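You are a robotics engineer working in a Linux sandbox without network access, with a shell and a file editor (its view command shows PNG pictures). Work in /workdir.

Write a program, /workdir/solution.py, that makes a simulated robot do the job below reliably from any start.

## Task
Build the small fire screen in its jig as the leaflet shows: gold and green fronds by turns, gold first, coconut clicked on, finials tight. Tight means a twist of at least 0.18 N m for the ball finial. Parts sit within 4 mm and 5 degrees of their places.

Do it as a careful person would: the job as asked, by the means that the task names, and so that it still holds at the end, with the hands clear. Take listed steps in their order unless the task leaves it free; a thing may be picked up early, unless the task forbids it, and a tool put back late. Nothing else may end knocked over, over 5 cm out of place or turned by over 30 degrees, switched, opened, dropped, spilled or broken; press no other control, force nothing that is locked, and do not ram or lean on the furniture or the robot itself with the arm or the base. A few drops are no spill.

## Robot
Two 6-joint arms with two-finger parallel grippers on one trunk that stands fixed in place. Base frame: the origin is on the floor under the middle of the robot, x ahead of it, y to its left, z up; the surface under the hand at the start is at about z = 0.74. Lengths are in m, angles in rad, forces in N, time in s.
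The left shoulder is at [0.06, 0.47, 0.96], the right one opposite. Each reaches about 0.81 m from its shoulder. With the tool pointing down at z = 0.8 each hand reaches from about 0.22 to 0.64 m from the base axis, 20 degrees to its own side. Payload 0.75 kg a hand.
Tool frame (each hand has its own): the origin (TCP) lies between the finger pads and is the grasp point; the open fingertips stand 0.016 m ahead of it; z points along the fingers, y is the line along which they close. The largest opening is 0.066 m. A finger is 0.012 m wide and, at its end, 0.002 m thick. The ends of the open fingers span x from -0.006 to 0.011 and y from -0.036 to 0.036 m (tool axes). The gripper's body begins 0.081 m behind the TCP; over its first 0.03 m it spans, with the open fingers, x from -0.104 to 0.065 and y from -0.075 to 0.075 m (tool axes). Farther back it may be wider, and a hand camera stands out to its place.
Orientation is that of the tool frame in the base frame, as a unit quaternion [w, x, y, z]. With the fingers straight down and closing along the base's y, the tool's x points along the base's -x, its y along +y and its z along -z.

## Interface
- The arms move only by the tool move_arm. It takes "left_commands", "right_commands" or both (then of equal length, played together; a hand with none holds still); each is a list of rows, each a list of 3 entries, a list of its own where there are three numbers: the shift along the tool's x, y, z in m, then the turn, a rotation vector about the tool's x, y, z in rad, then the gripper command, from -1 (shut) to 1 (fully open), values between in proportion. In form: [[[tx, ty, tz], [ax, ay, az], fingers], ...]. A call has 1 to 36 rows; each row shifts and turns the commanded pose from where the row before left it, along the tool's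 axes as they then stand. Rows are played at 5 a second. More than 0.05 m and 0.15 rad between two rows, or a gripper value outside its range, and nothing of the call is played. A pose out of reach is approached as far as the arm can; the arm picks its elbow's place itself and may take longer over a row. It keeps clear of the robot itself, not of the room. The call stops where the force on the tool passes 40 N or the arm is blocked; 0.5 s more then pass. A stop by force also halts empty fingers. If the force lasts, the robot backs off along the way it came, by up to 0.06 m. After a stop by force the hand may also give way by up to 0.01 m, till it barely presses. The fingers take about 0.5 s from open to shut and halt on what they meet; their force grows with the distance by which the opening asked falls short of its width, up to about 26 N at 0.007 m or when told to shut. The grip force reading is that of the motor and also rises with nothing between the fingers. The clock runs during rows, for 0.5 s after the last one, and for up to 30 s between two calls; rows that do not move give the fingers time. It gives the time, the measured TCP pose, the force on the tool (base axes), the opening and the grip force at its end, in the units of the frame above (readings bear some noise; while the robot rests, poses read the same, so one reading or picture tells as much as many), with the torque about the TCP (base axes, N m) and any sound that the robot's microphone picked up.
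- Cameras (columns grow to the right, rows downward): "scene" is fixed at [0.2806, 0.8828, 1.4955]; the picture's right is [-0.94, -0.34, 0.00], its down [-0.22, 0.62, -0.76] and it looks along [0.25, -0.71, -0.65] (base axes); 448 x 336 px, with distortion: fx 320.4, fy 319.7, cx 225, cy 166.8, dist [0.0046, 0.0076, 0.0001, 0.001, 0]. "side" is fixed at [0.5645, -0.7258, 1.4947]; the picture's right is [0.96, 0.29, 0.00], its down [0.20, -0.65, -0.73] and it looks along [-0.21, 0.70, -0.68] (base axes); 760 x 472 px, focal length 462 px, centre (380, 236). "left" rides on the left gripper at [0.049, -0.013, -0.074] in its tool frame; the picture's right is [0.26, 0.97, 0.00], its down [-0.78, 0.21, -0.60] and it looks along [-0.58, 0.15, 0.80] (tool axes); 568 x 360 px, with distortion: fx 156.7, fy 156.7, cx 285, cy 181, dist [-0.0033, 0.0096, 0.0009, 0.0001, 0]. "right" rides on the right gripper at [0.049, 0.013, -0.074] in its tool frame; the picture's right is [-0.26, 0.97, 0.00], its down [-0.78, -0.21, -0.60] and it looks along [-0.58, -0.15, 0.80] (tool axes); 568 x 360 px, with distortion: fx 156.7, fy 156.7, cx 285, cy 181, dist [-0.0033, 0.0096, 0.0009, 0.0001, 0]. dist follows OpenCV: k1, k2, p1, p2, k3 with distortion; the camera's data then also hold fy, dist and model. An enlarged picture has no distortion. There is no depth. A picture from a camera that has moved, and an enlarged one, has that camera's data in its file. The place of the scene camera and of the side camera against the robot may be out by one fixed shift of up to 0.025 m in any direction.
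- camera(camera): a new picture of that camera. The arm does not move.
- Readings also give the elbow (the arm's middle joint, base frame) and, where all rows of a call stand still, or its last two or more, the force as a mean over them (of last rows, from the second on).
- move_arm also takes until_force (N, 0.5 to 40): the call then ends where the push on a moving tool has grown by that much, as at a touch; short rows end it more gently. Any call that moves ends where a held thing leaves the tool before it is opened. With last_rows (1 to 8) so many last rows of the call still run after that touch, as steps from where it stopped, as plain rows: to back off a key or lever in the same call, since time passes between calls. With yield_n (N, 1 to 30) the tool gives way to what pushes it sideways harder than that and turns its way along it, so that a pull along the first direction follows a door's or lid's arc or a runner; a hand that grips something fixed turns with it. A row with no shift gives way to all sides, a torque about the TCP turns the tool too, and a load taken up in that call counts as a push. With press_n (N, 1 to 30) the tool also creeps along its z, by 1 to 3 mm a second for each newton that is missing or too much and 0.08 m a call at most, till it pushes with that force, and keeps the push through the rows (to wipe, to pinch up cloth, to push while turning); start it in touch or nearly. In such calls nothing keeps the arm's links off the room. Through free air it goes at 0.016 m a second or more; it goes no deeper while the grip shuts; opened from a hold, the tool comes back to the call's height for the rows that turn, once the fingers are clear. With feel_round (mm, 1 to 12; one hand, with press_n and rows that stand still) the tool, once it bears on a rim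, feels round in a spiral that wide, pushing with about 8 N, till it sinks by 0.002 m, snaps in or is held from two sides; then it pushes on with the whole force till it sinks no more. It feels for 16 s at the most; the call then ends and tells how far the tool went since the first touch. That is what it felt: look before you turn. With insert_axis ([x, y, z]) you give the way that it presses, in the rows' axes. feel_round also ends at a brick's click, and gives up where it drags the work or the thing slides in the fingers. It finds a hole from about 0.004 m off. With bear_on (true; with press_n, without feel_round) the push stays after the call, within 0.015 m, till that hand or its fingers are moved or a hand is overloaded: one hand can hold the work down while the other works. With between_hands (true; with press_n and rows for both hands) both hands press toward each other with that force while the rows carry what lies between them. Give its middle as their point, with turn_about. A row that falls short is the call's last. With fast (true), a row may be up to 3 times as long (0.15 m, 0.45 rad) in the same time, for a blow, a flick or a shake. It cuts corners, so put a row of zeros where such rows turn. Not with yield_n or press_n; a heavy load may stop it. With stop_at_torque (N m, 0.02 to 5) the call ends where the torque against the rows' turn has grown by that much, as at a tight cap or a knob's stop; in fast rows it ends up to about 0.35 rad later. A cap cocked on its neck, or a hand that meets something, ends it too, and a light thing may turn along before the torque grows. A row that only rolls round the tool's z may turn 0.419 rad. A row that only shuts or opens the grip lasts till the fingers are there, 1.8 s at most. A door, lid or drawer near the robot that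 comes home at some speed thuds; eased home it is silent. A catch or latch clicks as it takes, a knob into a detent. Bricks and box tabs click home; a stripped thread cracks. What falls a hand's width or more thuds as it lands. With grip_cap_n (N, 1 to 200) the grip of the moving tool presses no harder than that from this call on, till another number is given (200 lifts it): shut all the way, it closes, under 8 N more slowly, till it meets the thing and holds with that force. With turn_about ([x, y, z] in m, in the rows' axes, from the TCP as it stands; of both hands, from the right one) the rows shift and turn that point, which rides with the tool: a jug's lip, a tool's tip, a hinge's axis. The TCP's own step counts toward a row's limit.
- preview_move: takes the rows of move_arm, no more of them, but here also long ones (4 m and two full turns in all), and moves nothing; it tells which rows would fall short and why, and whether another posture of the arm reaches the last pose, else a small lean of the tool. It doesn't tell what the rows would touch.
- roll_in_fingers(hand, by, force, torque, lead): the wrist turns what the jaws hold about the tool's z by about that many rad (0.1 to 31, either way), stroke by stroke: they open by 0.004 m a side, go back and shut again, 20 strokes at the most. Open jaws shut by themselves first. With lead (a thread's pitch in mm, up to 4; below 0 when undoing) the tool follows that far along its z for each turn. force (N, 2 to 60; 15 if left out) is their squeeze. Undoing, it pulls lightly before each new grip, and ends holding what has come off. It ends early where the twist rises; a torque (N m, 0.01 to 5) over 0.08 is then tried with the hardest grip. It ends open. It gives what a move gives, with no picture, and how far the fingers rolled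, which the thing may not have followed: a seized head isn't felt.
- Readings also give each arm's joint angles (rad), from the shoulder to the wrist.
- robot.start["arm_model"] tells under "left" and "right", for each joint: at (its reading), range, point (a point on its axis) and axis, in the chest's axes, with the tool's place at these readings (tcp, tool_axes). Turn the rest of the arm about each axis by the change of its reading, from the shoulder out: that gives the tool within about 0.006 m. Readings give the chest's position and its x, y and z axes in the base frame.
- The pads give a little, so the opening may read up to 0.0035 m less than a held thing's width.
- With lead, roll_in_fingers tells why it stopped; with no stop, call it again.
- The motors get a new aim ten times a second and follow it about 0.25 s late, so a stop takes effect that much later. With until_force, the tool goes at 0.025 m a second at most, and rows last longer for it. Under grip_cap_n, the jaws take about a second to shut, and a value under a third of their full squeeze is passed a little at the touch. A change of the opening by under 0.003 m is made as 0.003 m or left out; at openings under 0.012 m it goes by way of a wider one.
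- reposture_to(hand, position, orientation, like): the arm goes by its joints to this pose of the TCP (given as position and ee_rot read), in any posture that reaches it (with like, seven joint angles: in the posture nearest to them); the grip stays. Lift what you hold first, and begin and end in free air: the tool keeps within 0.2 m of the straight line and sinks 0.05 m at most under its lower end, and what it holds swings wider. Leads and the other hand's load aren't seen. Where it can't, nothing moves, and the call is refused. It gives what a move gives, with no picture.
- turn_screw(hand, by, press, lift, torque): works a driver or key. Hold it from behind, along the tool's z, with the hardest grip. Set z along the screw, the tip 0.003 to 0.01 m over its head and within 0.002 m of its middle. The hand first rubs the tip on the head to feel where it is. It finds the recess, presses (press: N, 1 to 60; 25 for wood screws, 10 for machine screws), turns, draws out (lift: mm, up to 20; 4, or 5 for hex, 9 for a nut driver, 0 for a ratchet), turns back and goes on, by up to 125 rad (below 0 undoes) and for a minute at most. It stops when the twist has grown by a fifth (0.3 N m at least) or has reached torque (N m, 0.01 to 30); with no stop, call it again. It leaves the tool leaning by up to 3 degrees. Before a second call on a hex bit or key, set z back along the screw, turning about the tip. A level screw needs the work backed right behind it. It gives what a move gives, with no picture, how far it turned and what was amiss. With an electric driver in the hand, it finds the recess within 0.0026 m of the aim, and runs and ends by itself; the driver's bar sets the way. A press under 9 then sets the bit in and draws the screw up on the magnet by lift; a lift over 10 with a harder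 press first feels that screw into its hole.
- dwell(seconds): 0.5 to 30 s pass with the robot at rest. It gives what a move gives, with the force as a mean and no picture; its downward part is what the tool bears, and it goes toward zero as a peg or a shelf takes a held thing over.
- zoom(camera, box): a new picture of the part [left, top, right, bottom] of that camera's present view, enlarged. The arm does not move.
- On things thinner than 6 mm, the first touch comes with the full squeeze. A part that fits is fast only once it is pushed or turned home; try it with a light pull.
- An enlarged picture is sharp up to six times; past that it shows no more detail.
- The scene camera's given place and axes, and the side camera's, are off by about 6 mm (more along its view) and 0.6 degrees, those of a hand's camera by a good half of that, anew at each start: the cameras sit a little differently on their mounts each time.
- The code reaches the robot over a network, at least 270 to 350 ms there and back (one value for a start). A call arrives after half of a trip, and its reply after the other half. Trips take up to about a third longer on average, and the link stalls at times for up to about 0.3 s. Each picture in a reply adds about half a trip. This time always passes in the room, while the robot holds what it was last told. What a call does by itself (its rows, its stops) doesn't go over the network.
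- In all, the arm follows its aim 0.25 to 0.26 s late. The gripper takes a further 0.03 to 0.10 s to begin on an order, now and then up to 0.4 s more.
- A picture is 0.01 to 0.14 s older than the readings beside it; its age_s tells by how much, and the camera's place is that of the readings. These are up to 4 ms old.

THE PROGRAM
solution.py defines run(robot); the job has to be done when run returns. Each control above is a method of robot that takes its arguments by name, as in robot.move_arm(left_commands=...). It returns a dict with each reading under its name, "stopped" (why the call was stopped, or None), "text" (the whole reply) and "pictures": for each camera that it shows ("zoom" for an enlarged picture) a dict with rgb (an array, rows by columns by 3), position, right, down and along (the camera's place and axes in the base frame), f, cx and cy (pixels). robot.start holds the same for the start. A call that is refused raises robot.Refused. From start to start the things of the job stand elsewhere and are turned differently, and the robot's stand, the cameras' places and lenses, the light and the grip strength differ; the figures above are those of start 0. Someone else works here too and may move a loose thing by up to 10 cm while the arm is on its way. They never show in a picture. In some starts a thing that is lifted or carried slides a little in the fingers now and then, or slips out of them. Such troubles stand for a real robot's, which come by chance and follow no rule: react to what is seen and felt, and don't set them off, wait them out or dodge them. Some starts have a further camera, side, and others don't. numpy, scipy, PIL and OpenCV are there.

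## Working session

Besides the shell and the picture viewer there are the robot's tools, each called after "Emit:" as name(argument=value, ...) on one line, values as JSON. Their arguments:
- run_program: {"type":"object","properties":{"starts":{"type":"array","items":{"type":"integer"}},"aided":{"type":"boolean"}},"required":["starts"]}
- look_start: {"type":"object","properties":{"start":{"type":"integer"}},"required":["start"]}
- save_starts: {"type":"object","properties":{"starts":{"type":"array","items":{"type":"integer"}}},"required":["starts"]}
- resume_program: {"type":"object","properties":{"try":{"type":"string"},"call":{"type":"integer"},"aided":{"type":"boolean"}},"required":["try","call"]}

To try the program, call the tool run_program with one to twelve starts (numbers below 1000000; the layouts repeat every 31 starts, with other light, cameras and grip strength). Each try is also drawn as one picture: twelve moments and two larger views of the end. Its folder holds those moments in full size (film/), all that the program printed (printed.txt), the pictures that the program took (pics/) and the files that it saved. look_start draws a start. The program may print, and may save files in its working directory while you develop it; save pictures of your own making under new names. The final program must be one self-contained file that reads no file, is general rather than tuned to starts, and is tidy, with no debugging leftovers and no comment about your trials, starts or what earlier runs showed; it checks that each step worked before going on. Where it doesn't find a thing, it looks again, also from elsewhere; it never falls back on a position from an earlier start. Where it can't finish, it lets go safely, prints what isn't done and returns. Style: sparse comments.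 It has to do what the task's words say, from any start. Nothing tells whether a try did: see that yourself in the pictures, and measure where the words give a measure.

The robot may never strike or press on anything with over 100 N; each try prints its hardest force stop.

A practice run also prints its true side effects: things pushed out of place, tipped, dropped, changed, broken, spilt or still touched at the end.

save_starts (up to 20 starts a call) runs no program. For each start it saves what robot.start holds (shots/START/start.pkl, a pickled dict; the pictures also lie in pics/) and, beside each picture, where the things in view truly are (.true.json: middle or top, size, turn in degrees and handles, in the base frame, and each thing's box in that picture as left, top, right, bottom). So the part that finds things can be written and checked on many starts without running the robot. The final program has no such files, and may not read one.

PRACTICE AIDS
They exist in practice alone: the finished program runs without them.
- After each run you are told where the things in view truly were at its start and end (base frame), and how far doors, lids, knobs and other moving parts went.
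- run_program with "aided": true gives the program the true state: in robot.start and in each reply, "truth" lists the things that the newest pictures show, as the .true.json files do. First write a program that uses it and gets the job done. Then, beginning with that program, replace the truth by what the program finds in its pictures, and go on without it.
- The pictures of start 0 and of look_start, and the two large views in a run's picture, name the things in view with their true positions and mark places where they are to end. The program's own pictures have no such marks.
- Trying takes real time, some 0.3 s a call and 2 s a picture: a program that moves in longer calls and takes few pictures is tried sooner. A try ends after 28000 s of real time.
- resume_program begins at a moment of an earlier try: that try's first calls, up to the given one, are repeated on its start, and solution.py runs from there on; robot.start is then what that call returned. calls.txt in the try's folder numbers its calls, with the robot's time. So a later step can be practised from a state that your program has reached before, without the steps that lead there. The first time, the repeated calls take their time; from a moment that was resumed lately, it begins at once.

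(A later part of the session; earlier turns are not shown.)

```bash
cd /workdir; cat src/f_scene.py src/g_plan.py
```

```text
# ---------------------------------------------------------------- the scene

WORKSPACE = np.array([(0.15, -0.85), (0.9, 0.9)])
TAKEN = MESH + 1
AROUND = range(0, 360, 20)


def colour_votes():
    """How much a pixel's label speaks for a material; the second half is for pixels that a known thing accounts for."""
    votes = 2 * np.eye(TAKEN) - 1
    votes[:, OTHER], votes[OTHER], votes[MESH] = -0.3, 0, -0.1
    for a, b, vote in [(COPPER, BRONZE, 0.9), (BRASS, GOLD, 0.6), (BRASS, WOOD, -0.6), (DARK, ROBOT, 0.5),
                       (DARK, STEEL, 0.5), (STEEL, ROBOT, 0.5), (MESH, BRASS, 1), (WHITE, DARK, 0), (WHITE, STEEL, 0.7)]:
        votes[a, b] = votes[b, a] = vote
    return np.hstack([votes, np.minimum(votes, -0.1)]).astype(np.float32)


VOTES = colour_votes()
SHOWN_AS = (((VOTES[:, :TAKEN] > 0) | (np.arange(TAKEN) == WHITE)[:, None]) @ 2 ** np.arange(TAKEN)).astype(np.uint16)


class Body(Frame):
    """A thing in the room; fixtures stand flat on the table and face the robot."""

    def __init__(self, belief, name, shape):
        super().__init__(belief, None, belief.add(np.eye(4), 0), shape=shape)
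        self.name, self.found, self.wobble = name, False, doubt((0, 0, 0.02), (0.1, 0.1, 0))
        self.dots = shape.surface(60)[0]

    @property
    def known(self):
        return self.found and getattr(self.parent, 'known', True)

    @property
    def middle(self):
        return apply(self.pose, self.shape.middle)

    def resting_poses(self, rng, count):
        return pose(rz(rng.uniform(-0.7, 0.7, count)), TABLE_Z * EZ)

    def looseness(self):
        """Deviations of a first guess at the pose, in degrees and mm along the base axes."""
        return np.array([0, 0, 2.5]), np.array([6, 6, 0])


class Part(Body):
    """A loose thing, with the places where it may be held."""

    def __init__(self, belief, name, shape, weight=0, holds=(), stands=False):
        super().__init__(belief, name, shape)
        self.stands, self.sunk = stands, 0.0
        self.laying_cost = 2 if stands or name in ('foot', 'trunk') else np.inf
        X = shape.middle + shape.half * np.random.default_rng(0).uniform(-1, 1, (8000, 3))
        self.weight, self.holds, self.balance = weight, holds, X[shape.distance(X, MM) < 0.3 * MM].mean(0)

    @cached_property
    def cover(self):
        return Cover(self.shape, lambda X: 9 * MM if self.shape.half[2] > 0.1 < self.shape.half[0] else 3 * MM)

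    @cached_property
    def grasps(self):
        """Tool poses in the part's frame: all ways of coming at each hold."""
        tables = []
        for frame, width, azimuths, depths, cost in self.holds:
            pitches = pose(ry(np.arange(0, 360, 12 if azimuths is AROUND else 6 if len(azimuths) > 2 else 3) * DEG))
            for depth in depths:
                G = (frame @ pose(rz(np.array(azimuths) * DEG)))[:, None] @ pitches @ shift(-3 * MM, 0, -depth * MM)
                G = G.reshape(-1, 4, 4)
                same = np.ones(len(G))
                tables.append(Rows(pose=G, width=same * width * MM, point=np.outer(same, frame[:3, 3]),
                                   cost=same * (cost + 0.04 * abs(depth - depths[0]))))
        return Rows.join(tables)

    def resting_poses(self, rng, count):
        faces = ConvexHull(self.shape.corners - self.balance).equations
        down = faces[:, :3]
        down = down[(-faces[:, 3:] * down @ down.T + faces[:, 3]).max(1) < 0.1 * MM]
        down = down[rng.integers(len(down), size=count)]
        R = rz(rng.uniform(-np.pi, np.pi, count)) @ ry(np.arctan2(norm(down[:, :2]), -down[:, 2]))
        R = R @ rz(-np.arctan2(down[:, 1], down[:, 0]))
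        height = TABLE_Z + rng.choice([0, 0, 9, 18], count) * MM - (R[:, 2] @ self.shape.corners.T).min(1)
        return pose(R, height[:, None] * EZ)

    def rests_well(self, M):
        return M[:, 2, 2] > 0.99 if self.stands else np.abs(M[:, 2, 2]) < 0.7

    def looseness(self):
        return np.array([4, 4, 5]), np.array([3, 3, 3])


class Clues:
    """The colour labels of a view, marked where known things hide or account for them."""

    def __init__(self, view, solids):
        self.view, self.C, self.stride = view, view.frame.pose, 3
        grid = np.moveaxis(np.indices(view.labels[::3, ::3].shape)[::-1], 0, -1) * 3 + 1.0
        self.rays = view.rays(grid) @ self.C[:3, :3].T
        self.depth, self.labels = np.full(grid.shape[:2], np.inf), view.labels.copy()
        self.add(solids)

    def add(self, solids):
        depth, material, _ = (v.reshape(self.depth.shape) for v in first_hits(solids, self.C[:3, 3], self.rays.reshape(-1, 3)))
        self.depth = np.minimum(self.depth, depth)
        alike = SHOWN_AS[material]
        for axis in (0, 1):
            alike = alike.repeat(3, axis)
            alike = alike | np.roll(alike, 2, axis) | np.roll(alike, -2, axis)
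        rows, columns = self.labels.shape
        taken = (alike[:rows, :columns] >> self.view.labels) & 1 > 0
        self.labels[taken] = self.view.labels[taken] + TAKEN

    def votes(self, X, materials, table):
        local = apply(inv(self.C).astype(np.float32), X)
        uv = self.view.project(local)
        u, v = np.clip(uv + 0.5, 0, self.view.size - 1).astype(int).T
        shown = self.view.inside(uv) & (norm(local) < self.depth[v // 3, u // 3] + 8 * MM)
        return table[materials, self.labels[v, u]] * shown

    def sightings(self, material, heights, rng):
        """Points at these heights that random free pixels of this colour may show."""
        v, u = np.nonzero((VOTES[material] > 0.55)[self.labels])
        if len(u) == 0:
            return np.zeros((len(heights), 3))
        i = rng.integers(len(u), size=len(heights))
        rays = self.view.rays(np.stack([u[i], v[i]], -1)) @ self.C[:3, :3].T
        return self.C[:3, 3] + rays * (heights[:, None] - self.C[2, 3]) / np.minimum(rays[:, 2:], -1e-3)


def in_workspace(X):
    return ((X[..., :2] > WORKSPACE[0]) & (X[..., :2] < WORKSPACE[1])).all(-1)


def as_solids(frames):
    return [(f.shape, f.pose, -0.15 * MM if isinstance(f, Body) else 1.2 * MM) for f in frames]


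def table_pixels(view):
    C, uv = view.frame.pose, np.indices(view.size // 5).reshape(2, -1).T * 5
    rays = view.rays(uv) @ C[:3, :3].T
    X = C[:3, 3] + rays * (TABLE_Z - C[2, 3]) / np.minimum(rays[:, 2:], -1e-3)
    free = np.isinf(first_hits(as_solids(view.robot), C[:3, 3], rays)[0])
    u, v = uv[free & (np.abs(X[:, :2] - (0.5, 0)) < (0.2, 0.55)).all(1)].T
    return view.rgb[v, u]


class Scene:
    def __init__(self):
        self.belief, self.bodies, self.rng = Belief(), [], np.random.default_rng(0)
        self.ground = Frame(self.belief, None, offset=np.eye(4))

    def known(self):
        return [b for b in self.bodies if b.known]

    def family(self, body):
        return [body] + [k for b in self.bodies if b.parent is body and b.found for k in self.family(b)]

    def edges(self, view, bodies, most=150):
        """For each body in view, its visible edge points and its twist against the camera per error."""
        solids = [(b.shape, b.pose, -0.15 * MM) for b in bodies]
        solids += as_solids([f for f in self.known() + view.robot if f not in bodies])
        p, camera = visible_points(view, view.frame.pose, solids, range(len(bodies)), 4, most), view.frame.rates()
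        return [(b, p[p.solid == k], b.rates() - camera) for k, b in enumerate(bodies) if np.sum(p.solid == k) > 2]

    def fit(self, views, bodies, tries=24, shrink=1.0):
        """Aligns the bodies' edges with the pictures; tells the share of each outline that was found, and its length."""
        belief, start, modes = self.belief, self.belief.values, None
        widest, matches = np.inf, {b: (0.0, 0.0) for b in bodies}
        while widest > 6:
            seen = [(view, *e) for view in views for e in self.edges(view, bodies)]
            if not seen:
                belief.values = start
                return matches
            if modes is None:
                modes = belief.modes(np.concatenate([rates for *_, rates in seen]))
                z = np.zeros(modes.shape[1])
            widest = 0
            for view, _, p, rates in seen:
                p.J = p.rate @ (rates @ modes)
                reach = 2.5 * shrink * np.percentile(norm(p.J), 80)
                p.offset, p.score, p.noise = edge_candidates(view, p, np.hypot(reach, 3 + 2 * np.median(p.noise)))
                widest = max(widest, reach)
            p = Rows.join([p for _, _, p, _ in seen])
            data = p.J, p.offset + (p.J @ z)[:, None], p.score, p.weight, p.noise
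            if shrink == 1:
                z = search(*data, self.rng, tries)
            z, H, like = climb(*data, z[None], [min(0.04, 0.25 * shrink) * k * norm(p.J) for k in (2, 1, 0.5, 0)])
            belief.nudge(start, modes @ z)
            shrink /= 4
        belief.P += modes @ (np.linalg.inv(H) - np.eye(len(z))) @ modes.T
        for k, body in enumerate(bodies):
            rim = (p.solid == k) & p.rim
            if rim.any():
                matches[body] = np.average(like[rim] > 0.1, weights=p.span[rim]), p.span[rim].sum()
        self.last = seen, like  #dev
        return matches

    def guesses(self, body, clues, count=3):
        """The poses of a body, with what rides on it, that best agree with the colours seen."""
        rng, home = self.rng, inv(body.pose)
        samples = [(k, *k.shape.surface(80 if k is body else 80 // len(self.family(body)))) for k in self.family(body)]
        points = np.concatenate([apply(home @ k.pose, X) for k, X, _ in samples])
        materials = np.concatenate([m for *_, m in samples])
        table = np.where(VOTES[materials].max(0) > 0.8, np.maximum(VOTES, 0), VOTES)

        def merit(M):
            X, m = apply(M, points).reshape(-1, 3).astype(np.float32), np.tile(materials, len(M))
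            return sum(c.votes(X, m, table) for c in clues).reshape(len(M), -1).mean(1) - 9 * ~in_workspace(M[:, :3, 3])

        M = body.resting_poses(rng, 3000).repeat(8, 0)
        pick, source = rng.integers(len(points), size=len(M)), rng.integers(len(clues), size=len(M))
        X = (M[:, :3, :3] @ points[pick, :, None])[..., 0] + M[:, :3, 3]
        spots = X.copy()
        for k, material in itertools.product(range(len(clues)), set(materials)):
            i = (source == k) & (materials[pick] == material)
            spots[i] = clues[k].sightings(material, X[i, 2], rng)
        M[:, :2, 3] += (spots - X)[:, :2]
        chance = np.maximum(sum(c.votes(spots, materials[pick], table) for c in clues) * in_workspace(spots), 0.01) ** 3
        M = M[rng.choice(len(M), 1500, replace=False, p=chance / chance.sum())]
        score, (turn, move) = merit(M), body.looseness()
        for keep, step in zip(np.geomspace(60, 8, 14).astype(int), np.geomspace(2, 0.25, 14)):
            best = np.argsort(-score)[:keep]
            M, score, n = M[best], score[best], 240 // keep
            middle = apply(M, body.shape.middle[None])
            R = Rotation.from_rotvec(rng.normal(size=(keep * n, 3)) * turn * DEG * step).as_matrix().reshape(keep, n, 3, 3)
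            trial = pose(R, middle + rng.normal(size=(keep, n, 3)) * move * MM * step) @ pose(p=-middle) @ M[:, None]
            s = merit(trial.reshape(-1, 4, 4)).reshape(keep, n)
            better = s.max(1) > score
            M[better], score[better] = trial[np.arange(keep), s.argmax(1)][better], s.max(1)[better]
            X = apply(M, points[::8])
            twins = norm(X[:, None] - X).mean(-1) < 0.15 * body.shape.reach
            score[(twins & (score > score[:, None])).any(1)] = -np.inf
        self.scores = [(round(float(score[i]), 1), (M[i, :3, 3] * 1e3).astype(int).tolist()) for i in np.argsort(-score)[:count]]  #dev
        return [(M[i], score[i]) for i in np.argsort(-score)[:count] if score[i] > max(0, 0.6 * score.max())]

    def try_pose(self, body, M, views):
        """Fits a body from a guess; returns how well it matches and the belief that would follow."""
        state, (turn, move) = self.belief.state(), body.looseness()
        covariance = doubt(turn, move, pose(M[:3, :3].T, body.shape.middle))
        body.put(self.ground, M, covariance)
        share, length = overall(self.fit(views, self.family(body), 40))
        if not self.known():
            self.belief.retract(body.slot, M, covariance)
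        outcome = self.belief.state()
        self.belief.restore(state)
        return share, length, outcome

    def find(self, body, clues, least, shortest, hunches=()):
        poses = [M for M, _ in self.guesses(body, clues, 2)] + list(hunches)
        trials = [self.try_pose(body, M, [c.view for c in clues]) for M in poses]
        share, length, outcome = max(trials, key=lambda t: (t[0] - 0.4) * t[1], default=(0, 0, None))
        note('find', body.name, [np.round(t[:2], 2) for t in trials], self.scores)  #dev
        body.found = share > least and length > shortest
        if body.found:
            self.belief.restore(outcome)
            for c in clues:
                c.add(as_solids(self.family(body)))

    def register(self, views, landmarks):
        """Calibrates arms and cameras on the landmarks, view by view; returns the views that agree."""
        agreed = []
        for view in views + views:
            if view in agreed:
                continue
            if self.known():
                state = self.belief.state()
                share, length = overall(self.fit([view], self.known(), 60))
                note('register', view.camera, round(share, 2), round(length))  #dev
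                if share < 0.55 or length < 250:
                    self.belief.restore(state)
                    continue
            agreed = agreed + [view] if self.known() else [view]
            for body in landmarks:
                if not body.found:
                    self.find(body, self.clues(agreed), 0.65, 500)
        return agreed

    def clues(self, views):
        return [Clues(view, as_solids(self.known() + view.robot)) for view in views]


def overall(matches):
    share, length = np.array(list(matches.values())).T
    return share @ length / (length.sum() + 1e-9), length.sum()
# ---------------------------------------------------------------- planning

BACK_OFF = 45 * MM
PIVOT_TORQUE = np.array([0.3, 0.08, 0.3])  # N m that the pads bear about the tool's axes
ROOM = Shape(room_shape())
FINGER_COVER = Cover(FINGERS[0], lambda X: 3.5 * MM - 0.08 * X[:, 2])
PALM_COVER = Cover(PALM, lambda X: 9 * MM + 0.1 * np.maximum(-0.11 - X[:, 2], 0))
PAD_POINTS = np.array([(2.5 + 0.07 * z + s * (10 - 0.27 * z), 0.092 * (15.5 - z), z)
                       for z in (15, 11, 6, 0, -7, -15, -25, -36, -48) for s in np.linspace(-1, 1, 5)]) * MM
HAND_HULL = np.concatenate([PALM.corners[ConvexHull(PALM.corners).vertices], FINGERS[0].corners[:4]])


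class Trouble(Exception):
    """A move could not be planned or did not work out."""


def opening_for(width):
    return np.maximum(width + 11 * MM, 17 * MM)


def hand_balls(opening):
< truncated lines 305-410 >
...r(grips.width, EY / 2)[:, None]
            own = hand_gap(itself, self.sweep(grips.pose)[:, :4], opening_for(grips.width), 0.004)
            pinch = gap(itself, apply(grips.pose, np.concatenate([pads, pads * (1, -1, 1)], 1)), 0, 0.001)
            extra[twins] = crowding(0.7 * (clear + self.planner.daring))
            extra[twins] += np.where(grips.taken, 0, np.where(pinch > -0.7 * MM, crowding(own) - 0.5, np.inf))
            self.cost += extra[self.twin]
            self.checked |= extra[self.twin] > 0
        return done

    def guarded(self, doubt):
        return self.cost + doubt * ~self.checked

    def best(self, g):
        return g, self.cost[g].argmin(-1)

    def variety(self, count, able):
        """Some good grips that differ from each other."""
        bias = np.where(able, self.grips.cost, np.inf) + 1.5 * np.log(self.planner.rng.random(len(self.grips)))
        for _ in range(25):
            total = bias + self.cost.min(1)
            g, i = self.best(np.argsort(total)[:min(count, np.isfinite(total).sum())])
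            new = ~self.checked[g, i]
            if not new.any():
                break
            self.check(g[new], i[new])
        return g[self.checked[g, i] & np.isfinite(self.cost[g, i])]


class Leg:
    """One grip on a part, from where it is taken to where it is left."""

    def __init__(self, kind, source, g, goal, h, i):
        self.kind, self.grip, self.arm = kind, goal.grips[h], goal.planner.arms[goal.grips.arm[h]]
        self.q_from, self.way_out = source.q[g], source.way
        self.q_to, self.target, self.way_in = goal.q[h, i], goal.poses[i], goal.way


def upward(height):
    return pose(p=np.outer(np.linspace(0, height, int(height / 0.03) + 2)[1:], EZ))


class Planner:
    def __init__(self, scene, arms):
        self.scene, self.arms, self.rng, self.daring = scene, arms, scene.rng, 0.0

    def solids(self, *left_out):
        return as_solids([b for b in self.scene.known() if b not in left_out]) + [(ROOM, np.eye(4), 0)]

    def grips(self, part):
        """The part's grasps for either arm; for a held part, the first is the grip that it is in."""
        tables = [Rows(**vars(part.grasps), arm=np.full(len(part.grasps), k), taken=np.zeros(len(part.grasps), bool))
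                  for k in range(2)]
        grips = Rows.join([tables[0][:1]] + tables)
        for k, arm in enumerate(self.arms):
            if arm.held is part:
                grips.pose[0], grips.width[0], grips.arm[0], grips.taken[0] = inv(part.local), arm.grip.width, k, True
                grips.point[0], grips.cost[0] = apply(inv(part.local) @ inv(arm.grip.pose), arm.grip.point), 0
        return grips

    def opening(self, part, T, width):
        """As wide an opening as there is room for round a part."""
        openings, poses = np.linspace(opening_for(width), width + 7 * MM, 3), [T @ shift(z=-k * BACK_OFF) for k in (0, 0.3)]
        clear = hand_gap(self.solids(part), np.array([poses] * 3), openings, 0.009)
        return openings[np.argmax(np.minimum(clear, (openings - width) / 2) + 0.1 * openings)]

    def way_out(self, part, solids):
        """Shifts that lift a part clear; one that lies under something is first drawn sideways."""
        if part.parent is not self.scene.ground:
            return upward(part.sunk + 12 * MM)
        X = apply(part.pose, part.shape.surface(300)[0])
        sideways = [0 * EZ] + [rz(a) @ EX * d for d in (0.015, 0.03, 0.05, 0.08) for a in np.arange(12) * np.pi / 6]
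        ways = np.array([[*np.linspace(h * EZ, h * EZ + s, 5), *np.linspace(h * EZ + s, 0.07 * EZ + s, 7)[1:]]
                         for s in sideways for h in (0.004, 0.012, 0.024)])
        if gap(solids, X + ways[0][:, None], 0, 0.004).min() > 2 * MM:
            return upward(0.03)
        clear = gap(solids, X[::2] + ways.reshape(-1, 1, 3), 0, 0.004).reshape(len(ways), -1)
        return pose(p=ways[np.argmin(np.sum((0.004 - clear) ** 2, 1) + 3e-4 * norm(ways[:, -1, :2]))][::2])

    def free_poses(self, part, coming, count=200):
        """Resting poses on open stretches of the table, the jig and the racks."""
        jig, rng = self.scene.jig, self.rng
        M = part.resting_poses(rng, 4000)
        M = M[part.rests_well(M)]
        M[:, :2, 3] = jig.pose[:2, 3] + rng.triangular((-0.3, -0.6), (-0.2, -0.1), (0.15, 0.6), (len(M), 2))
        M[:, :2, 3] -= M[:, :2, :3] @ part.shape.middle
        X = apply(M, part.dots)
        local, floor = apply(inv(jig.pose), X), np.full(len(M), TABLE_Z)
        inside = ((local[..., 0] > -0.26) & (np.abs(local[..., 1]) < 0.6)).all(1)
        for board in self.scene.known():
            if board is jig or 'rack' in board.name:
                local, low, high = apply(inv(board.pose), X)[..., :2], board.shape.low[0], board.shape.high[0]
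                floor[((local > low[:2] + 5 * MM) & (local < high[:2] - 5 * MM)).all((1, 2))] += high[2]
        M[:, 2, 3] = floor - (M[:, 2, :3] @ part.shape.corners.T).min(1)
        X = apply(M, part.dots)
        raised = np.concatenate([X[..., :2], np.maximum(X[..., 2:], floor[:, None, None] + 0.018)], -1)
        clear = np.minimum(gap(self.solids(part), raised, 0, 0.02), gap(coming, X, 0.04, 0.02))
        return M[inside & (clear > 0.015)][:count]

    def meeting_poses(self, part, count=500):
        middle = self.rng.uniform((0.25, -0.15, 0.95), (0.45, 0.2, 1.2), (count, 3))
        return pose(Rotation.random(count, self.rng).as_matrix(), middle) @ pose(p=-part.balance)

    def relay(self, kind, source, goal, poses):
        """The cheapest two legs by way of one of the poses: handed over there, or laid down and taken anew."""
        grips, able = source.grips, above_table(poses[:60], source.grips.pose).any(1)
        a, b = source.variety(50, able), goal.variety(100, able)
        if min(len(a), len(b)) == 0:
            return np.inf, []
        middle = Station(self, source.part, grips[np.concatenate([a, b])], poses, upward(0.025), goal.solids)
        pair = (grips.cost + source.cost.min(1))[a, None] + (grips.cost + goal.cost.min(1))[b]
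        between, doubtful = inv(grips.pose[a])[:, None] @ grips.pose[b], np.full(pair.shape, kind == 'hand over')
        if kind == 'hand over':
            axis, girth = np.outer([0.005, -0.04, -0.09], EZ), np.array([0.007, 0.024, 0.04])
            room = (norm(apply(between, axis)[..., None, :] - axis) / (girth + girth[:, None])).min((-1, -2))
            pair += np.where((room > 1) & (grips.arm[a, None] != grips.arm[b]), 6 / np.maximum(room, 1) ** 3, np.inf)
        for k in range(30):
            cost = middle.guarded(0.03 * k * k).astype(np.float32)
            total = np.float32(pair + 0.03 * k * k * doubtful)[..., None] + cost[:len(a), None] + cost[len(a):]
            total = total.reshape(-1, len(poses))
            best, i = np.argsort(total.min(1))[:25], np.argsort(total.min(0))[:25]
            best, i = np.append(best, total[:, i].argmin(0)), np.append(total[best].argmin(1), i)
            g, h = np.unravel_index(best, pair.shape)
            if np.isinf(total[best[0], i[0]]):
                break
            settled = middle.check(g, i) & middle.check(h + len(a), i) & ~doubtful[g[0], h[0]]
            for width in set(grips.width[a[g[doubtful[g, h]]]]):
                j = doubtful[g, h] & (grips.width[a[g]] == width)
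                pair[g[j], h[j]] += hands_apart(width, between[g[j], h[j]], grips.width[b[h[j]]])
            doubtful[g, h] = False
            if settled:
                first = Leg(kind, source, source.best(a[g[0]]), middle, g[0], i[0])
                second = Leg('fit', middle, (h[0] + len(a), i[0]), goal, *goal.best(b[h[0]]))
                if kind != 'hand over' or self.arms_apart(first, second):
                    return total[best[0], i[0]] + (4 if kind == 'hand over' else source.part.laying_cost), [first, second]
                middle.cost[:, i[0]] += 1
        return np.inf, []

    def detour(self, source, spots):
        """A first step where two legs do not suffice: the part is laid down in the open or passed to the other hand."""
        part = source.part
        if np.isfinite(part.laying_cost):
            cost, legs = self.relay('lay down', source, source, spots)
        else:
            anywhere = Station(self, part, source.grips, self.meeting_poses(part, 20), upward(0.01), source.solids)
            cost, legs = self.relay('hand over', source, anywhere, self.meeting_poses(part))
        for leg in legs[1:]:
            leg.kind = 'keep'
        return cost + 20, legs

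    def arms_apart(self, first, second):
        giver, taker = first.arm.links(first.q_to), second.arm.links(second.q_from)
        return all(gap([(LINK, one[1], 0), (PALM, one[2], 0)], *arm_balls(other[0][None], other[1][None]), 0.05) > 0.04
                   for one, other in ((giver, taker), (taker, giver)))

    def legs(self, part, seat, shun=(), coming=(), aside=False):
        """Cost and legs of bringing a part to a seat past the coming solids, or first aside from them."""
        grips, solids, targets = self.grips(part), self.solids(part), seat.targets()
        for G in shun:
            D = inv(G) @ grips.pose[1:]
            grips.cost[1:] += 3 * np.exp(-norm(rotvec(D)) / 0.4 - norm(D[:, :3, 3]) / 0.02)
        held, later = grips.taken[0], [*solids, *coming]
        around = solids if aside else later
        source = Station(self, part, grips, part.pose[None], upward(0.01) if held else self.way_out(part, around), around)
        if held:
            source.cost[:, 0], source.checked[:] = np.where(grips.taken, 0, np.inf), True
        goal, plans = Station(self, part, grips, targets, seat.way(), later), [(np.inf, [])]
        goal.cost += tilt_of(inv(targets[0]) @ targets) / DEG
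        for _ in range(0 if aside else 40):
            total = grips.cost + source.cost.min(1) + goal.cost.min(1)
            g = np.argsort(total)[:min(50, np.isfinite(total).sum())]
            if len(g) == 0:
                break
            if source.check(*source.best(g)) & goal.check(*goal.best(g)):
                plans.append((total[g[0]], [Leg('fit', source, source.best(g[0]), goal, *goal.best(g[0]))]))
                break
        if plans[-1][0] > (60 if part.weight > 3 else 9):
            spots = self.free_poses(part, coming)
            if not aside:
                plans.append(self.relay('hand over', source, goal, self.meeting_poses(part)))
            if min(cost for cost, _ in plans) > part.laying_cost + 4 < np.inf:
                plans.append(self.relay('lay down', source, goal, spots))
            if np.isinf([cost for cost, _ in plans]).all() and np.isfinite(goal.cost).any():
                plans.append(self.detour(source, spots))
        note('plan', part.name, np.array([c for c, _ in plans[1:]]), [describe(leg) for leg in min(plans, key=lambda plan: plan[0])[1]])  #dev
        return min(plans, key=lambda plan: plan[0])

    def route(self, arm, goal, opening):
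        """Corners of a clear path in joint space; the wrist straightens only in free air, as a move of its own."""
        other = self.arms[1 - self.arms.index(arm)]
        solids = self.solids(arm.held) + as_solids(other.solids)
        X, radii = hand_balls(opening)
        carried = len(X)
        if arm.held:
            X, radii = np.concatenate([X, apply(arm.held.local, arm.held.cover.centres)]), np.concatenate([radii, arm.held.cover.radii])

        def twist(q):
            held = arm.held
            return strain(held.weight, held.local[:3, :3] @ (held.balance - arm.grip.point), arm.links(q)[2]) if held else 0 * q[:, 0]

        def clearance(q):
            upper, fore, tool = arm.links(q)
            Y, (limbs, thickness) = apply(tool, X), arm_balls(upper, fore)
            clear = gap(solids, np.concatenate([Y, limbs], 1), np.concatenate([radii, thickness]), 0.02)
            own = np.concatenate([apply(inv(upper), Y), apply(inv(fore), Y[:, carried:])], 1)
            return np.minimum(clear, gap([(LINK, np.eye(4), 0)], own, 0, 0.02))

        def sweep(a, b):
            return norm(apply(arm.links(a)[2], X[::6]) - apply(arm.links(b)[2], X[::6])).max(-1)

        def passable(q):
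            wanted = np.min([c - 1.5 * MM + 0.08 * sweep(q, end) for c, end in zip(tight, ends)], 0)
            return (clearance(q) > np.minimum(wanted, 0.016)) & (twist(q) < twist(ends).max() + 1.5)

        def open_edge(a, b):
            line = np.linspace(a, b, 5)
            line = np.linspace(a, b, int(4 * sweep(line[1:], line[:-1]).max() / 0.015) + 4)[1:-1]
            return passable(line[1::5]).all() and passable(line).all()

        ends = np.array([arm.q, goal])
        tight, rng = clearance(ends), self.rng
        if arm.q[4] * goal[4] > 0 and open_edge(*ends):
            return list(ends)
        for count in (24, 60, 120):
            side = rng.integers(2, size=count)
            moves = rng.uniform((-0.7, -0.5, 0), (0.3, 0.5, 1), (count, 3)) * rng.uniform(0.03, 0.3, (count, 1))
            side[:8], moves[:8] = [0, 1] * 4, np.outer(np.repeat([0.03, 0.07, 0.13, 0.22], 2), EZ)
            share = np.where(np.arange(count) < 0.7 * count, side, rng.random(count))
            along = np.array([blend(*arm.links(ends)[2], t) for t in share])
            raised = arm.solve(pose(p=moves) @ along, np.sign(ends[side, 4]))
            mix = rng.random((count, 1)) + 0.25 * rng.normal(size=(count, 6))
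            between = mix * ends[0] + (1 - mix) * ends[1] + rng.normal(size=(count, 6)) * count / 200
            between[:, 1:3] += rng.uniform((-0.9, 0), (-0.1, 0.6), (count, 2))
            flips = between[:count // 3 * (arm.q[4] * goal[4] < 0)] * (1, 1, 1, 1, 0, 1)
            nodes = np.concatenate([raised, between] + [flips + (0, 0, 0, 0, bend, 0) for bend in (0.25, -0.25)])
            nodes = np.concatenate([ends, nodes[(leeway(nodes) > 0.03) & passable(nodes)]])
            change = np.abs(nodes[:, None] - nodes)
            length = norm(change * (2, 2, 2, 1, 1, 0.7)) + 0.2
            length[(np.outer(nodes[:, 4], nodes[:, 4]) < 0) & (np.delete(change, 4, -1).max(-1) > 0)] = np.inf
            length += 50 * (arm.overloaded(nodes) & (nodes[:, 1, None] < nodes[:, 1]))
            cleared = set()
            for _ in range(3 * count):
                distance, before = dijkstra(length, indices=1, return_predecessors=True)
                if np.isinf(distance[0]):
                    break
                path = [0]
                while path[-1] != 1:
                    path.append(before[path[-1]])
                for i, j in zip(path, path[1:]):
                    if (i, j) not in cleared and not open_edge(nodes[i], nodes[j]):
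                        length[i, j] = length[j, i] = np.inf
                        length[[i, j]] += 0.15
                        break
                    cleared.add((i, j))
                else:
                    return list(nodes[path])
        raise Trouble(f'no clear path for the {arm.name} arm')
```

```bash
cd /workdir; sed -n 18,130p src/g_plan.py; cat src/e_arm.py
```

```text
    return np.maximum(width + 11 * MM, 17 * MM)


def hand_balls(opening):
    """Balls round hands of these openings, in the tool's frame."""
    finger = FINGER_COVER.centres + np.multiply.outer(opening, EY / 2)[..., None, :]
    palm = np.broadcast_to(PALM_COVER.centres, finger.shape[:-2] + PALM_COVER.centres.shape)
    return np.concatenate([finger, finger * (1, -1, 1), palm], -2), np.concatenate([FINGER_COVER.radii] * 2 + [PALM_COVER.radii])


def arm_balls(upper, fore):
    line = np.linspace(0.04, FOREARM, 7)[:, None] * EZ
    return np.concatenate([apply(upper, line[3:]), apply(fore, line)], -2), np.full(11, 0.05)


def gap(solids, X, radii, limit):
    """Least clearance, up to limit, of each set of balls along the first axis."""
    flat, radii = X.reshape(-1, 3), np.broadcast_to(radii, X.shape[:-1]).ravel()
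    least, pad = radii + limit, radii.max() + limit
    low, high = flat.min(0) - pad, flat.max(0) + pad
    for shape, M, _ in solids:
        middle, half = apply(M, shape.middle), np.abs(M[:3, :3]) @ shape.half
        if (middle - half < high).all() and (middle + half > low).all():
            i = np.flatnonzero((flat[:, 2] - least < middle[2] + half[2]) & (np.abs(flat[:, 1] - middle[1]) < half[1] + least))
            least[i] = shape.distance(apply(inv(M), flat[i]), least[i])
    return (least - radii).reshape(len(X), -1).min(1)


def hand_gap(solids, T, opening, limit):
    """Least clearance of each open hand over its row of poses, by surface points where its balls come close."""
    clear, apart = np.full(len(T), limit), pose(p=np.outer(opening, EY / 2))[:, None]
    for cover, M in ((PALM_COVER, T), (FINGER_COVER, T @ apart), (FINGER_COVER, T @ np.diag([1, -1, 1, 1]) @ apart)):
        X = apply(M, cover.centres)
        coarse = gap(solids, X.reshape(-1, 1, 3), np.resize(cover.radii, (X.size // 3, 1)), limit).reshape(X.shape[:-1])
        hopeful = (clear > -3 * MM) & (coarse.min((1, 2)) > -0.013)
        i, j, k = np.nonzero((coarse < 0.6 * limit) & hopeful[:, None, None])
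        if len(i):
            coarse[i, j, k] = gap(solids, apply(M[i, j], cover.members[k]), cover.grain, limit)
        clear = np.minimum(clear, coarse.min((1, 2)))
    return clear


def above_table(poses, G):
    """For each grasp and each pose of its part, whether the hand stays off the table."""
    return np.all([(G[:, :3] @ (*X, 1)) @ poses[:, 2, :3].T + poses[:, 2, 3] > TABLE_Z for X in HAND_HULL], 0)


def strain(weight, lever, T):
    """How hard a weight at this lever, given in the tool's frame, twists the pads; 1 is all that they bear."""
    return np.sum((weight * cross(lever, T[..., 2, :3]) / PIVOT_TORQUE) ** 2, -1)


def crowding(clearance):
    return np.where(clearance > 0, 4 * np.exp(-clearance / (2 * MM)), np.inf)


def hands_apart(width, takers, widths):
    """Cost of hands at these poses in the frame of another, which holds something of this width and then backs off."""
    giver = [(shape, shift(y=side * opening / 2, z=-back * BACK_OFF), 0) for shape, side in zip(FINGERS + [PALM], (1, -1, 0))
             for opening, back in ((width, 0), (opening_for(width), 0), (opening_for(width), 0.7))]
    T = np.stack([takers @ shift(z=-k * BACK_OFF) for k in (0, 0.4, 1)], 1)
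    return crowding((hand_gap(giver, T, opening_for(widths), 0.016) - 3 * MM) / 2)


class Station:
    """What it costs each grip to take or leave a part at each of some poses; clearances are checked on demand."""

    def __init__(self, planner, part, grips, poses, way, solids):
        self.planner, self.part, self.grips, self.poses, self.way, self.solids = planner, part, grips, poses, way, solids
        shape = len(grips), len(poses)
        self.cost, self.q, self.checked = np.full(shape, np.inf), np.zeros(shape + (6,)), np.zeros(shape, bool)
        wrists = np.swapaxes(apply(poses, grips.pose[:, :3, 3] - HAND * grips.pose[:, :3, 2]), 0, 1)
        above, mark = above_table(poses, grips.pose), np.zeros(shape)
        for k, arm in enumerate(planner.arms):
            g, i = np.nonzero((grips.arm == k)[:, None] & (norm(wrists - arm.shoulder) < 0.61) & above)
            T = poses[i] @ grips.pose[g]
            lever = ((part.balance - grips.point[g])[:, None] @ grips.pose[g, :3, :3])[:, 0]
            mark[g, i] = np.sum(T * np.sqrt(np.arange(2, 18)).reshape(4, 4), (1, 2)) + k
            for bend in (1, -1):
                q = arm.solve(T, bend)
                j = np.flatnonzero(leeway(q) > 0.04)
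                others = arm.solve(self.sweep(T[j])[:, 3:], bend)
                free = np.minimum(leeway(q[j]), leeway(others).min(1))
                swing = np.abs(np.diff(np.insert(others, 1, q[j], 1), axis=1)).max((1, 2))
                cost = 3 * np.exp(-free / 0.12) + swing ** 2 + 0.05 * np.abs(q[j][:, [3, 5]]).sum(1) + (bend < 0)
                cost += 3 * strain(part.weight, lever[j], T[j])
                cost += 3 * np.clip(shoulder_load(q[j], part.weight, lever[j]) - LIFT_LIMIT + 0.4, 0, 0.8)
                better = (free > 0.04) & (swing < 1.3) & (cost < self.cost[g[j], i[j]])
                j = j[better]
                self.cost[g[j], i[j]], self.q[g[j], i[j]] = cost[better], q[j]
        self.twin = np.unique(mark.round(8), return_inverse=True)[1].reshape(shape)

    def sweep(self, T):
        """Tool poses: at the part, three on the way back from it, then along the part's way."""
        backs = [T @ shift(z=-k * BACK_OFF) for k in (0, 0.25, 0.6, 1)]
        return np.stack(backs + [step @ T for step in self.way], 1)

    def check(self, g, i):
        """Adds the cost of tight clearances, also to entries with the same tool pose; true if the first had it already."""
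        done, new = self.checked[g[0], i[0]], ~self.checked[g, i] & np.isfinite(self.cost[g, i])
        if new.any():
            twins, first = np.unique(self.twin[g[new], i[new]], return_index=True)
            g, i = g[new][first], i[new][first]
            grips, extra = self.grips[g], np.zeros(self.twin.max() + 1)
            clear = hand_gap(self.solids, self.sweep(self.poses[i] @ grips.pose), grips.width + 7 * MM, 0.011)
            for k, arm in enumerate(self.planner.arms):
                j = grips.arm == k
                if j.any():
                    clear[j] = np.minimum(clear[j], gap(self.solids, *arm_balls(*arm.links(self.q[g[j], i[j]])[:2]), 0.012))
            itself, pads = [(self.part.shape, np.eye(4), 0)], PAD_POINTS + np.outer(grips.width, EY / 2)[:, None]
            own = hand_gap(itself, self.sweep(grips.pose)[:, :4], opening_for(grips.width), 0.004)
            pinch = gap(itself, apply(grips.pose, np.concatenate([pads, pads * (1, -1, 1)], 1)), 0, 0.001)
            extra[twins] = crowding(0.7 * (clear + self.planner.daring))
# ---------------------------------------------------------------- arms

UPPER_ARM, ELBOW_OFFSET, FOREARM, HAND = 0.30585, 0.19595, 0.3, 0.19974
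LOWEST = np.array([-3.05, -1.81, 0.04, -3.05, -1.83, -3.05])
HIGHEST = np.array([3.05, 1.22, 3.1, 3.05, 2.19, 3.05])
SOFTNESS = np.array([2.4, 2.42, 2.23, 11.4, 6.4, 20.0]) * 1e-3  # rad per N m
LINK_WEIGHTS = [(7.75, (0, 0, 0.208, 1)), (7.26, (0, 0, 0.186, 1)), (7.85, (-0.01, 0, -0.115, 1))]
LIFT_LIMIT = 11.7  # N m of load beyond which the shoulder can be lowered but not raised
WIDE_OPEN = 0.066
PLAY = doubt(0.2, 0.7)
FINGERS = [Shape([s.at(R=np.diag([1, side, 1])) for s in finger_shape()]) for side in (1, -1)]
PALM = Shape(palm_shape())
LINK = Shape([rod(ROBOT, 48, -45, 320, n=8, weight=0)])


def arm_links(q):
    """Poses of upper arm, forearm and tool as seen from the shoulder."""
    q = np.moveaxis(q, -1, 0)
    upper, fore = rz(q[0]) @ ry(q[1] + ELBOW_OFFSET), rz(q[0]) @ ry(q[1] + q[2])
    tool = fore @ rz(q[3]) @ ry(q[4]) @ rz(q[5])
    elbow = UPPER_ARM * upper[..., 2]
    return pose(upper), pose(fore, elbow), pose(tool, elbow + FOREARM * fore[..., 2] + HAND * tool[..., 2])


def joint_twists(q):
    """Axis and moment of each joint, one per row."""
    upper, fore, tool = arm_links(q)
    elbow, wrist = fore[:3, 3], apply(tool, -HAND * EZ)
    axes = np.array([EZ, upper[:3, 1], upper[:3, 1], fore[:3, 2], fore[:3, :3] @ rz(q[3])[:, 1], tool[:3, 2]])
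    return np.column_stack([axes, cross([0 * EZ, 0 * EZ, elbow, wrist, wrist, wrist], axes)])


def joint_torques(twists, point, force):
    return twists @ np.concatenate([cross(point, force), force])


def arm_angles(T, bend):
    """Joint angles for tool poses as seen from the shoulder, with the wrist bent to the side given by bend."""
    wrist = T[..., :3, 3] - HAND * T[..., :3, 2]
    d = np.clip(norm(wrist), 0.05, UPPER_ARM + FOREARM - 1e-9)
    lean = np.arctan2(norm(wrist[..., :2]), wrist[..., 2])
    upper = lean - np.arccos((UPPER_ARM ** 2 + d * d - FOREARM ** 2) / (2 * UPPER_ARM * d)) - ELBOW_OFFSET
    fore = lean + np.arccos((FOREARM ** 2 + d * d - UPPER_ARM ** 2) / (2 * FOREARM * d))
    waist = np.arctan2(wrist[..., 1], wrist[..., 0])
    W = np.swapaxes(rz(waist) @ ry(fore), -1, -2) @ T[..., :3, :3]
    angles = (waist, upper, fore - upper, np.arctan2(bend * W[..., 1, 2], bend * W[..., 0, 2]),
              bend * np.arccos(np.clip(W[..., 2, 2], -1, 1)), np.arctan2(bend * W[..., 2, 1], -bend * W[..., 2, 0]))
    return np.stack(np.broadcast_arrays(*angles), -1)


def leeway(q):
    """How far the joints are from their limits, a straight elbow and a straight wrist."""
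    limits = np.minimum(q - LOWEST, HIGHEST - q).min(-1)
    return np.minimum(limits, np.minimum(0.6 * (q[..., 2] - ELBOW_OFFSET - 0.2), np.abs(q[..., 4]) - 0.2))


def shoulder_load(q, weight, point):
    """Torque on the shoulder from the arm and from a weight at this point of the tool's frame."""
    links = arm_links(q)
    moment = sum(w * M[..., :2, :] @ centre for (w, centre), M in zip(LINK_WEIGHTS, links))
    moment = moment + weight * ((links[2][..., :2, :3] @ point[..., None])[..., 0] + links[2][..., :2, 3])
    return moment[..., 0] * np.cos(q[..., 0]) + moment[..., 1] * np.sin(q[..., 0])


class Joints(Frame):
    def __init__(self, parent, slot, q):
        super().__init__(parent.belief, parent, slot)
        self.q, self.offsets, self.cached = q, None, None

    def current(self):
        if self.offsets is not self.belief.values[self.slot]:
            self.offsets = self.belief.values[self.slot]
            self.cached = arm_links(self.q + self.offsets)[2], joint_twists(self.q + self.offsets).T
        return self.cached

    @property
    def local(self):
        return self.current()[0]

    def own_rates(self):
        return adjoint(self.parent.pose) @ self.current()[1]


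class Arm:
    """Relates readings to true poses, and wanted joint angles to the commands that give them."""

    def __init__(self, belief, name, start):
        self.belief, self.name, self.side = belief, name, 1 if name == 'left' else -1
        self.signs = np.array([-self.side, 1, 1, -self.side, 1, -self.side])
        self.shoulder = np.array([0.06, 0.47 * self.side, 0.96])
        s = self.side
        mount = pose(square_up([[0.257 * s, -0.7756, -0.5767], [0.9664, 0.206 * s, 0.153 * s], [0, -0.5966, 0.8025]]),
                     (0.0485, -0.013 * s, -0.0737))
        self.base = Frame(belief, None, belief.add(pose(p=self.shoulder), doubt(0.3, 4)))
        self.offsets = belief.add(np.zeros(6), np.diag(np.square([0.015, 0.015, 0.015, 0.033, 0.033, 0.033])))
        self.mount = belief.add(mount, doubt(0.5, (3.5, 3.5, 6)))
        self.play_slots = [belief.add(np.eye(4), PLAY) for _ in range(7)]
        self.held, self.pictured, self.opening = None, False, WIDE_OPEN
        self.sense, self.push = np.zeros(6), np.zeros(6)
        self.q = self.angles(start)
        self.read(start)
        self.commanded = self.command_for(self.q)

    def angles(self, reply):
        """The coarse joint readings, refined by the finer position reading."""
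        q = np.delete(reply[self.name + '_joint angles'], 2) * self.signs
        tip, twists = arm_links(q)[2][:3, 3], joint_twists(q)
        J = twists[:, 3:] + cross(twists[:, :3], tip)
        return q + J @ np.linalg.solve(J.T @ J + 0.04 * np.eye(3), reply[self.name + '_position'] - self.shoulder - tip)

    def read(self, reply):
        belief, q, old = self.belief, self.angles(reply), self.play_slots[0]
        travel = np.abs(q - self.q) @ [2, 2, 2, 1, 1, 1]
        if travel > 0.012:
            if self.pictured:
                self.play_slots, self.pictured = self.play_slots[1:] + [old], False
            belief.fade(old, self.play_slots[0], np.exp(-0.02 - 0.25 * travel), PLAY)
        self.q, self.width = q, reply[self.name + '_grip_width']
        self.tool = Frame(belief, Joints(self.base, self.offsets, q), self.play_slots[0])
        self.camera = Frame(belief, self.tool, self.mount)
        self.fingers = [Frame(belief, self.tool, offset=shift(y=side * self.width / 2), shape=shape)
                        for side, shape in zip((1, -1), FINGERS)]
        self.solids = self.fingers + [Frame(belief, self.tool, offset=np.eye(4), shape=PALM)]
        self.solids += [Frame(belief, None, offset=M, shape=LINK) for M in self.links(q)[:2]]
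        if self.held:
            self.held.parent = self.tool

    def links(self, q):
        upper, fore, tool = (self.base.pose @ M for M in arm_links(q + self.belief.values[self.offsets]))
        return upper, fore, tool @ self.tool.local

    def solve(self, T, bend=None):
        """The readings at which the tool truly has these poses."""
        offsets = self.belief.values[self.offsets]
        bend = np.sign(self.q[4] + offsets[4]) if bend is None else bend
        return arm_angles(inv(self.base.pose) @ T @ inv(self.tool.local), bend) - offsets

    def overloaded(self, q):
        weight, point = (self.held.weight, apply(self.held.local, self.held.balance)) if self.held else (0, EZ)
        return shoulder_load(q, weight, point) > LIFT_LIMIT

    def command_for(self, q):
        """The pose to command so that the soft joints come to rest at q despite weight, friction and the push."""
        links, twists = arm_links(q), joint_twists(q)
        tool, tip = links[2], links[2][:3, 3]
        weights = [(w, M[:3] @ centre, last) for (w, centre), M, last in zip(LINK_WEIGHTS, links, (1, 2, 5))]
        if self.held:
            weights.append((self.held.weight, apply(tool @ self.held.local, self.held.balance), 5))
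        load = sum(joint_torques(twists, point, -w * EZ) * (np.arange(6) <= last) for w, point, last in weights)
        load = load - joint_torques(twists, tip, self.push[3:]) - twists[:, :3] @ self.push[:3]
        friction = (np.array([2.8, 3.2, 2.7, 3.2, 3.7, 2.8]) + [0, 1.45, 1.1, 0, 0, 0] * np.abs(load)) * 1e-3
        return arm_links(q - SOFTNESS * load - [0, 0.0012, 0, 0, 0, 0] + self.sense * friction)[2]

    def rows(self, path, openings):
        rows, last = [], self.q
        for q, opening in zip(path, openings):
            self.sense, last = np.clip(self.sense + (q - last) / 0.0003, -1, 1), q
            step = inv(self.commanded) @ self.command_for(q)
            step = blend(np.eye(4), step, 1 / max(1, norm(step[:3, 3]) / 0.0495, norm(rotvec(step)) / 0.149))
            rows.append([step[:3, 3].tolist(), rotvec(step).tolist(), float(np.clip(2 * opening / WIDE_OPEN - 1, -1, 1))])
            self.commanded, self.opening = self.commanded @ step, opening
        return rows

    def settle(self, trust):
        """Corrects the commanded pose, which is only reckoned, by where the free arm has come to rest."""
        self.commanded = blend(self.commanded, self.command_for(self.q), trust)


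def paced(corners, pace):
    """Joint angles, one set per row, along straight joint moves with the tool going about pace a row."""
    path = []
    for a, b in zip(corners[:-1], corners[1:]):
        T = arm_links(np.linspace(a, b, 9))[2]
        steps = inv(T[:-1]) @ T[1:]
        turn = min(0.125, 5 * pace)
        count = max(8 * norm(steps[:, :3, 3]).max() / pace, 8 * norm(rotvec(steps)).max() / turn, np.abs(b - a).max() / 0.16)
        path += list(np.linspace(a, b, int(count) + 2)[1:])
    before = path[-2] if len(path) > 1 else corners[0]
    return [0.7 * corners[0] + 0.3 * path[0], *path[:-1], 0.25 * before + 0.75 * path[-1], path[-1]]
```

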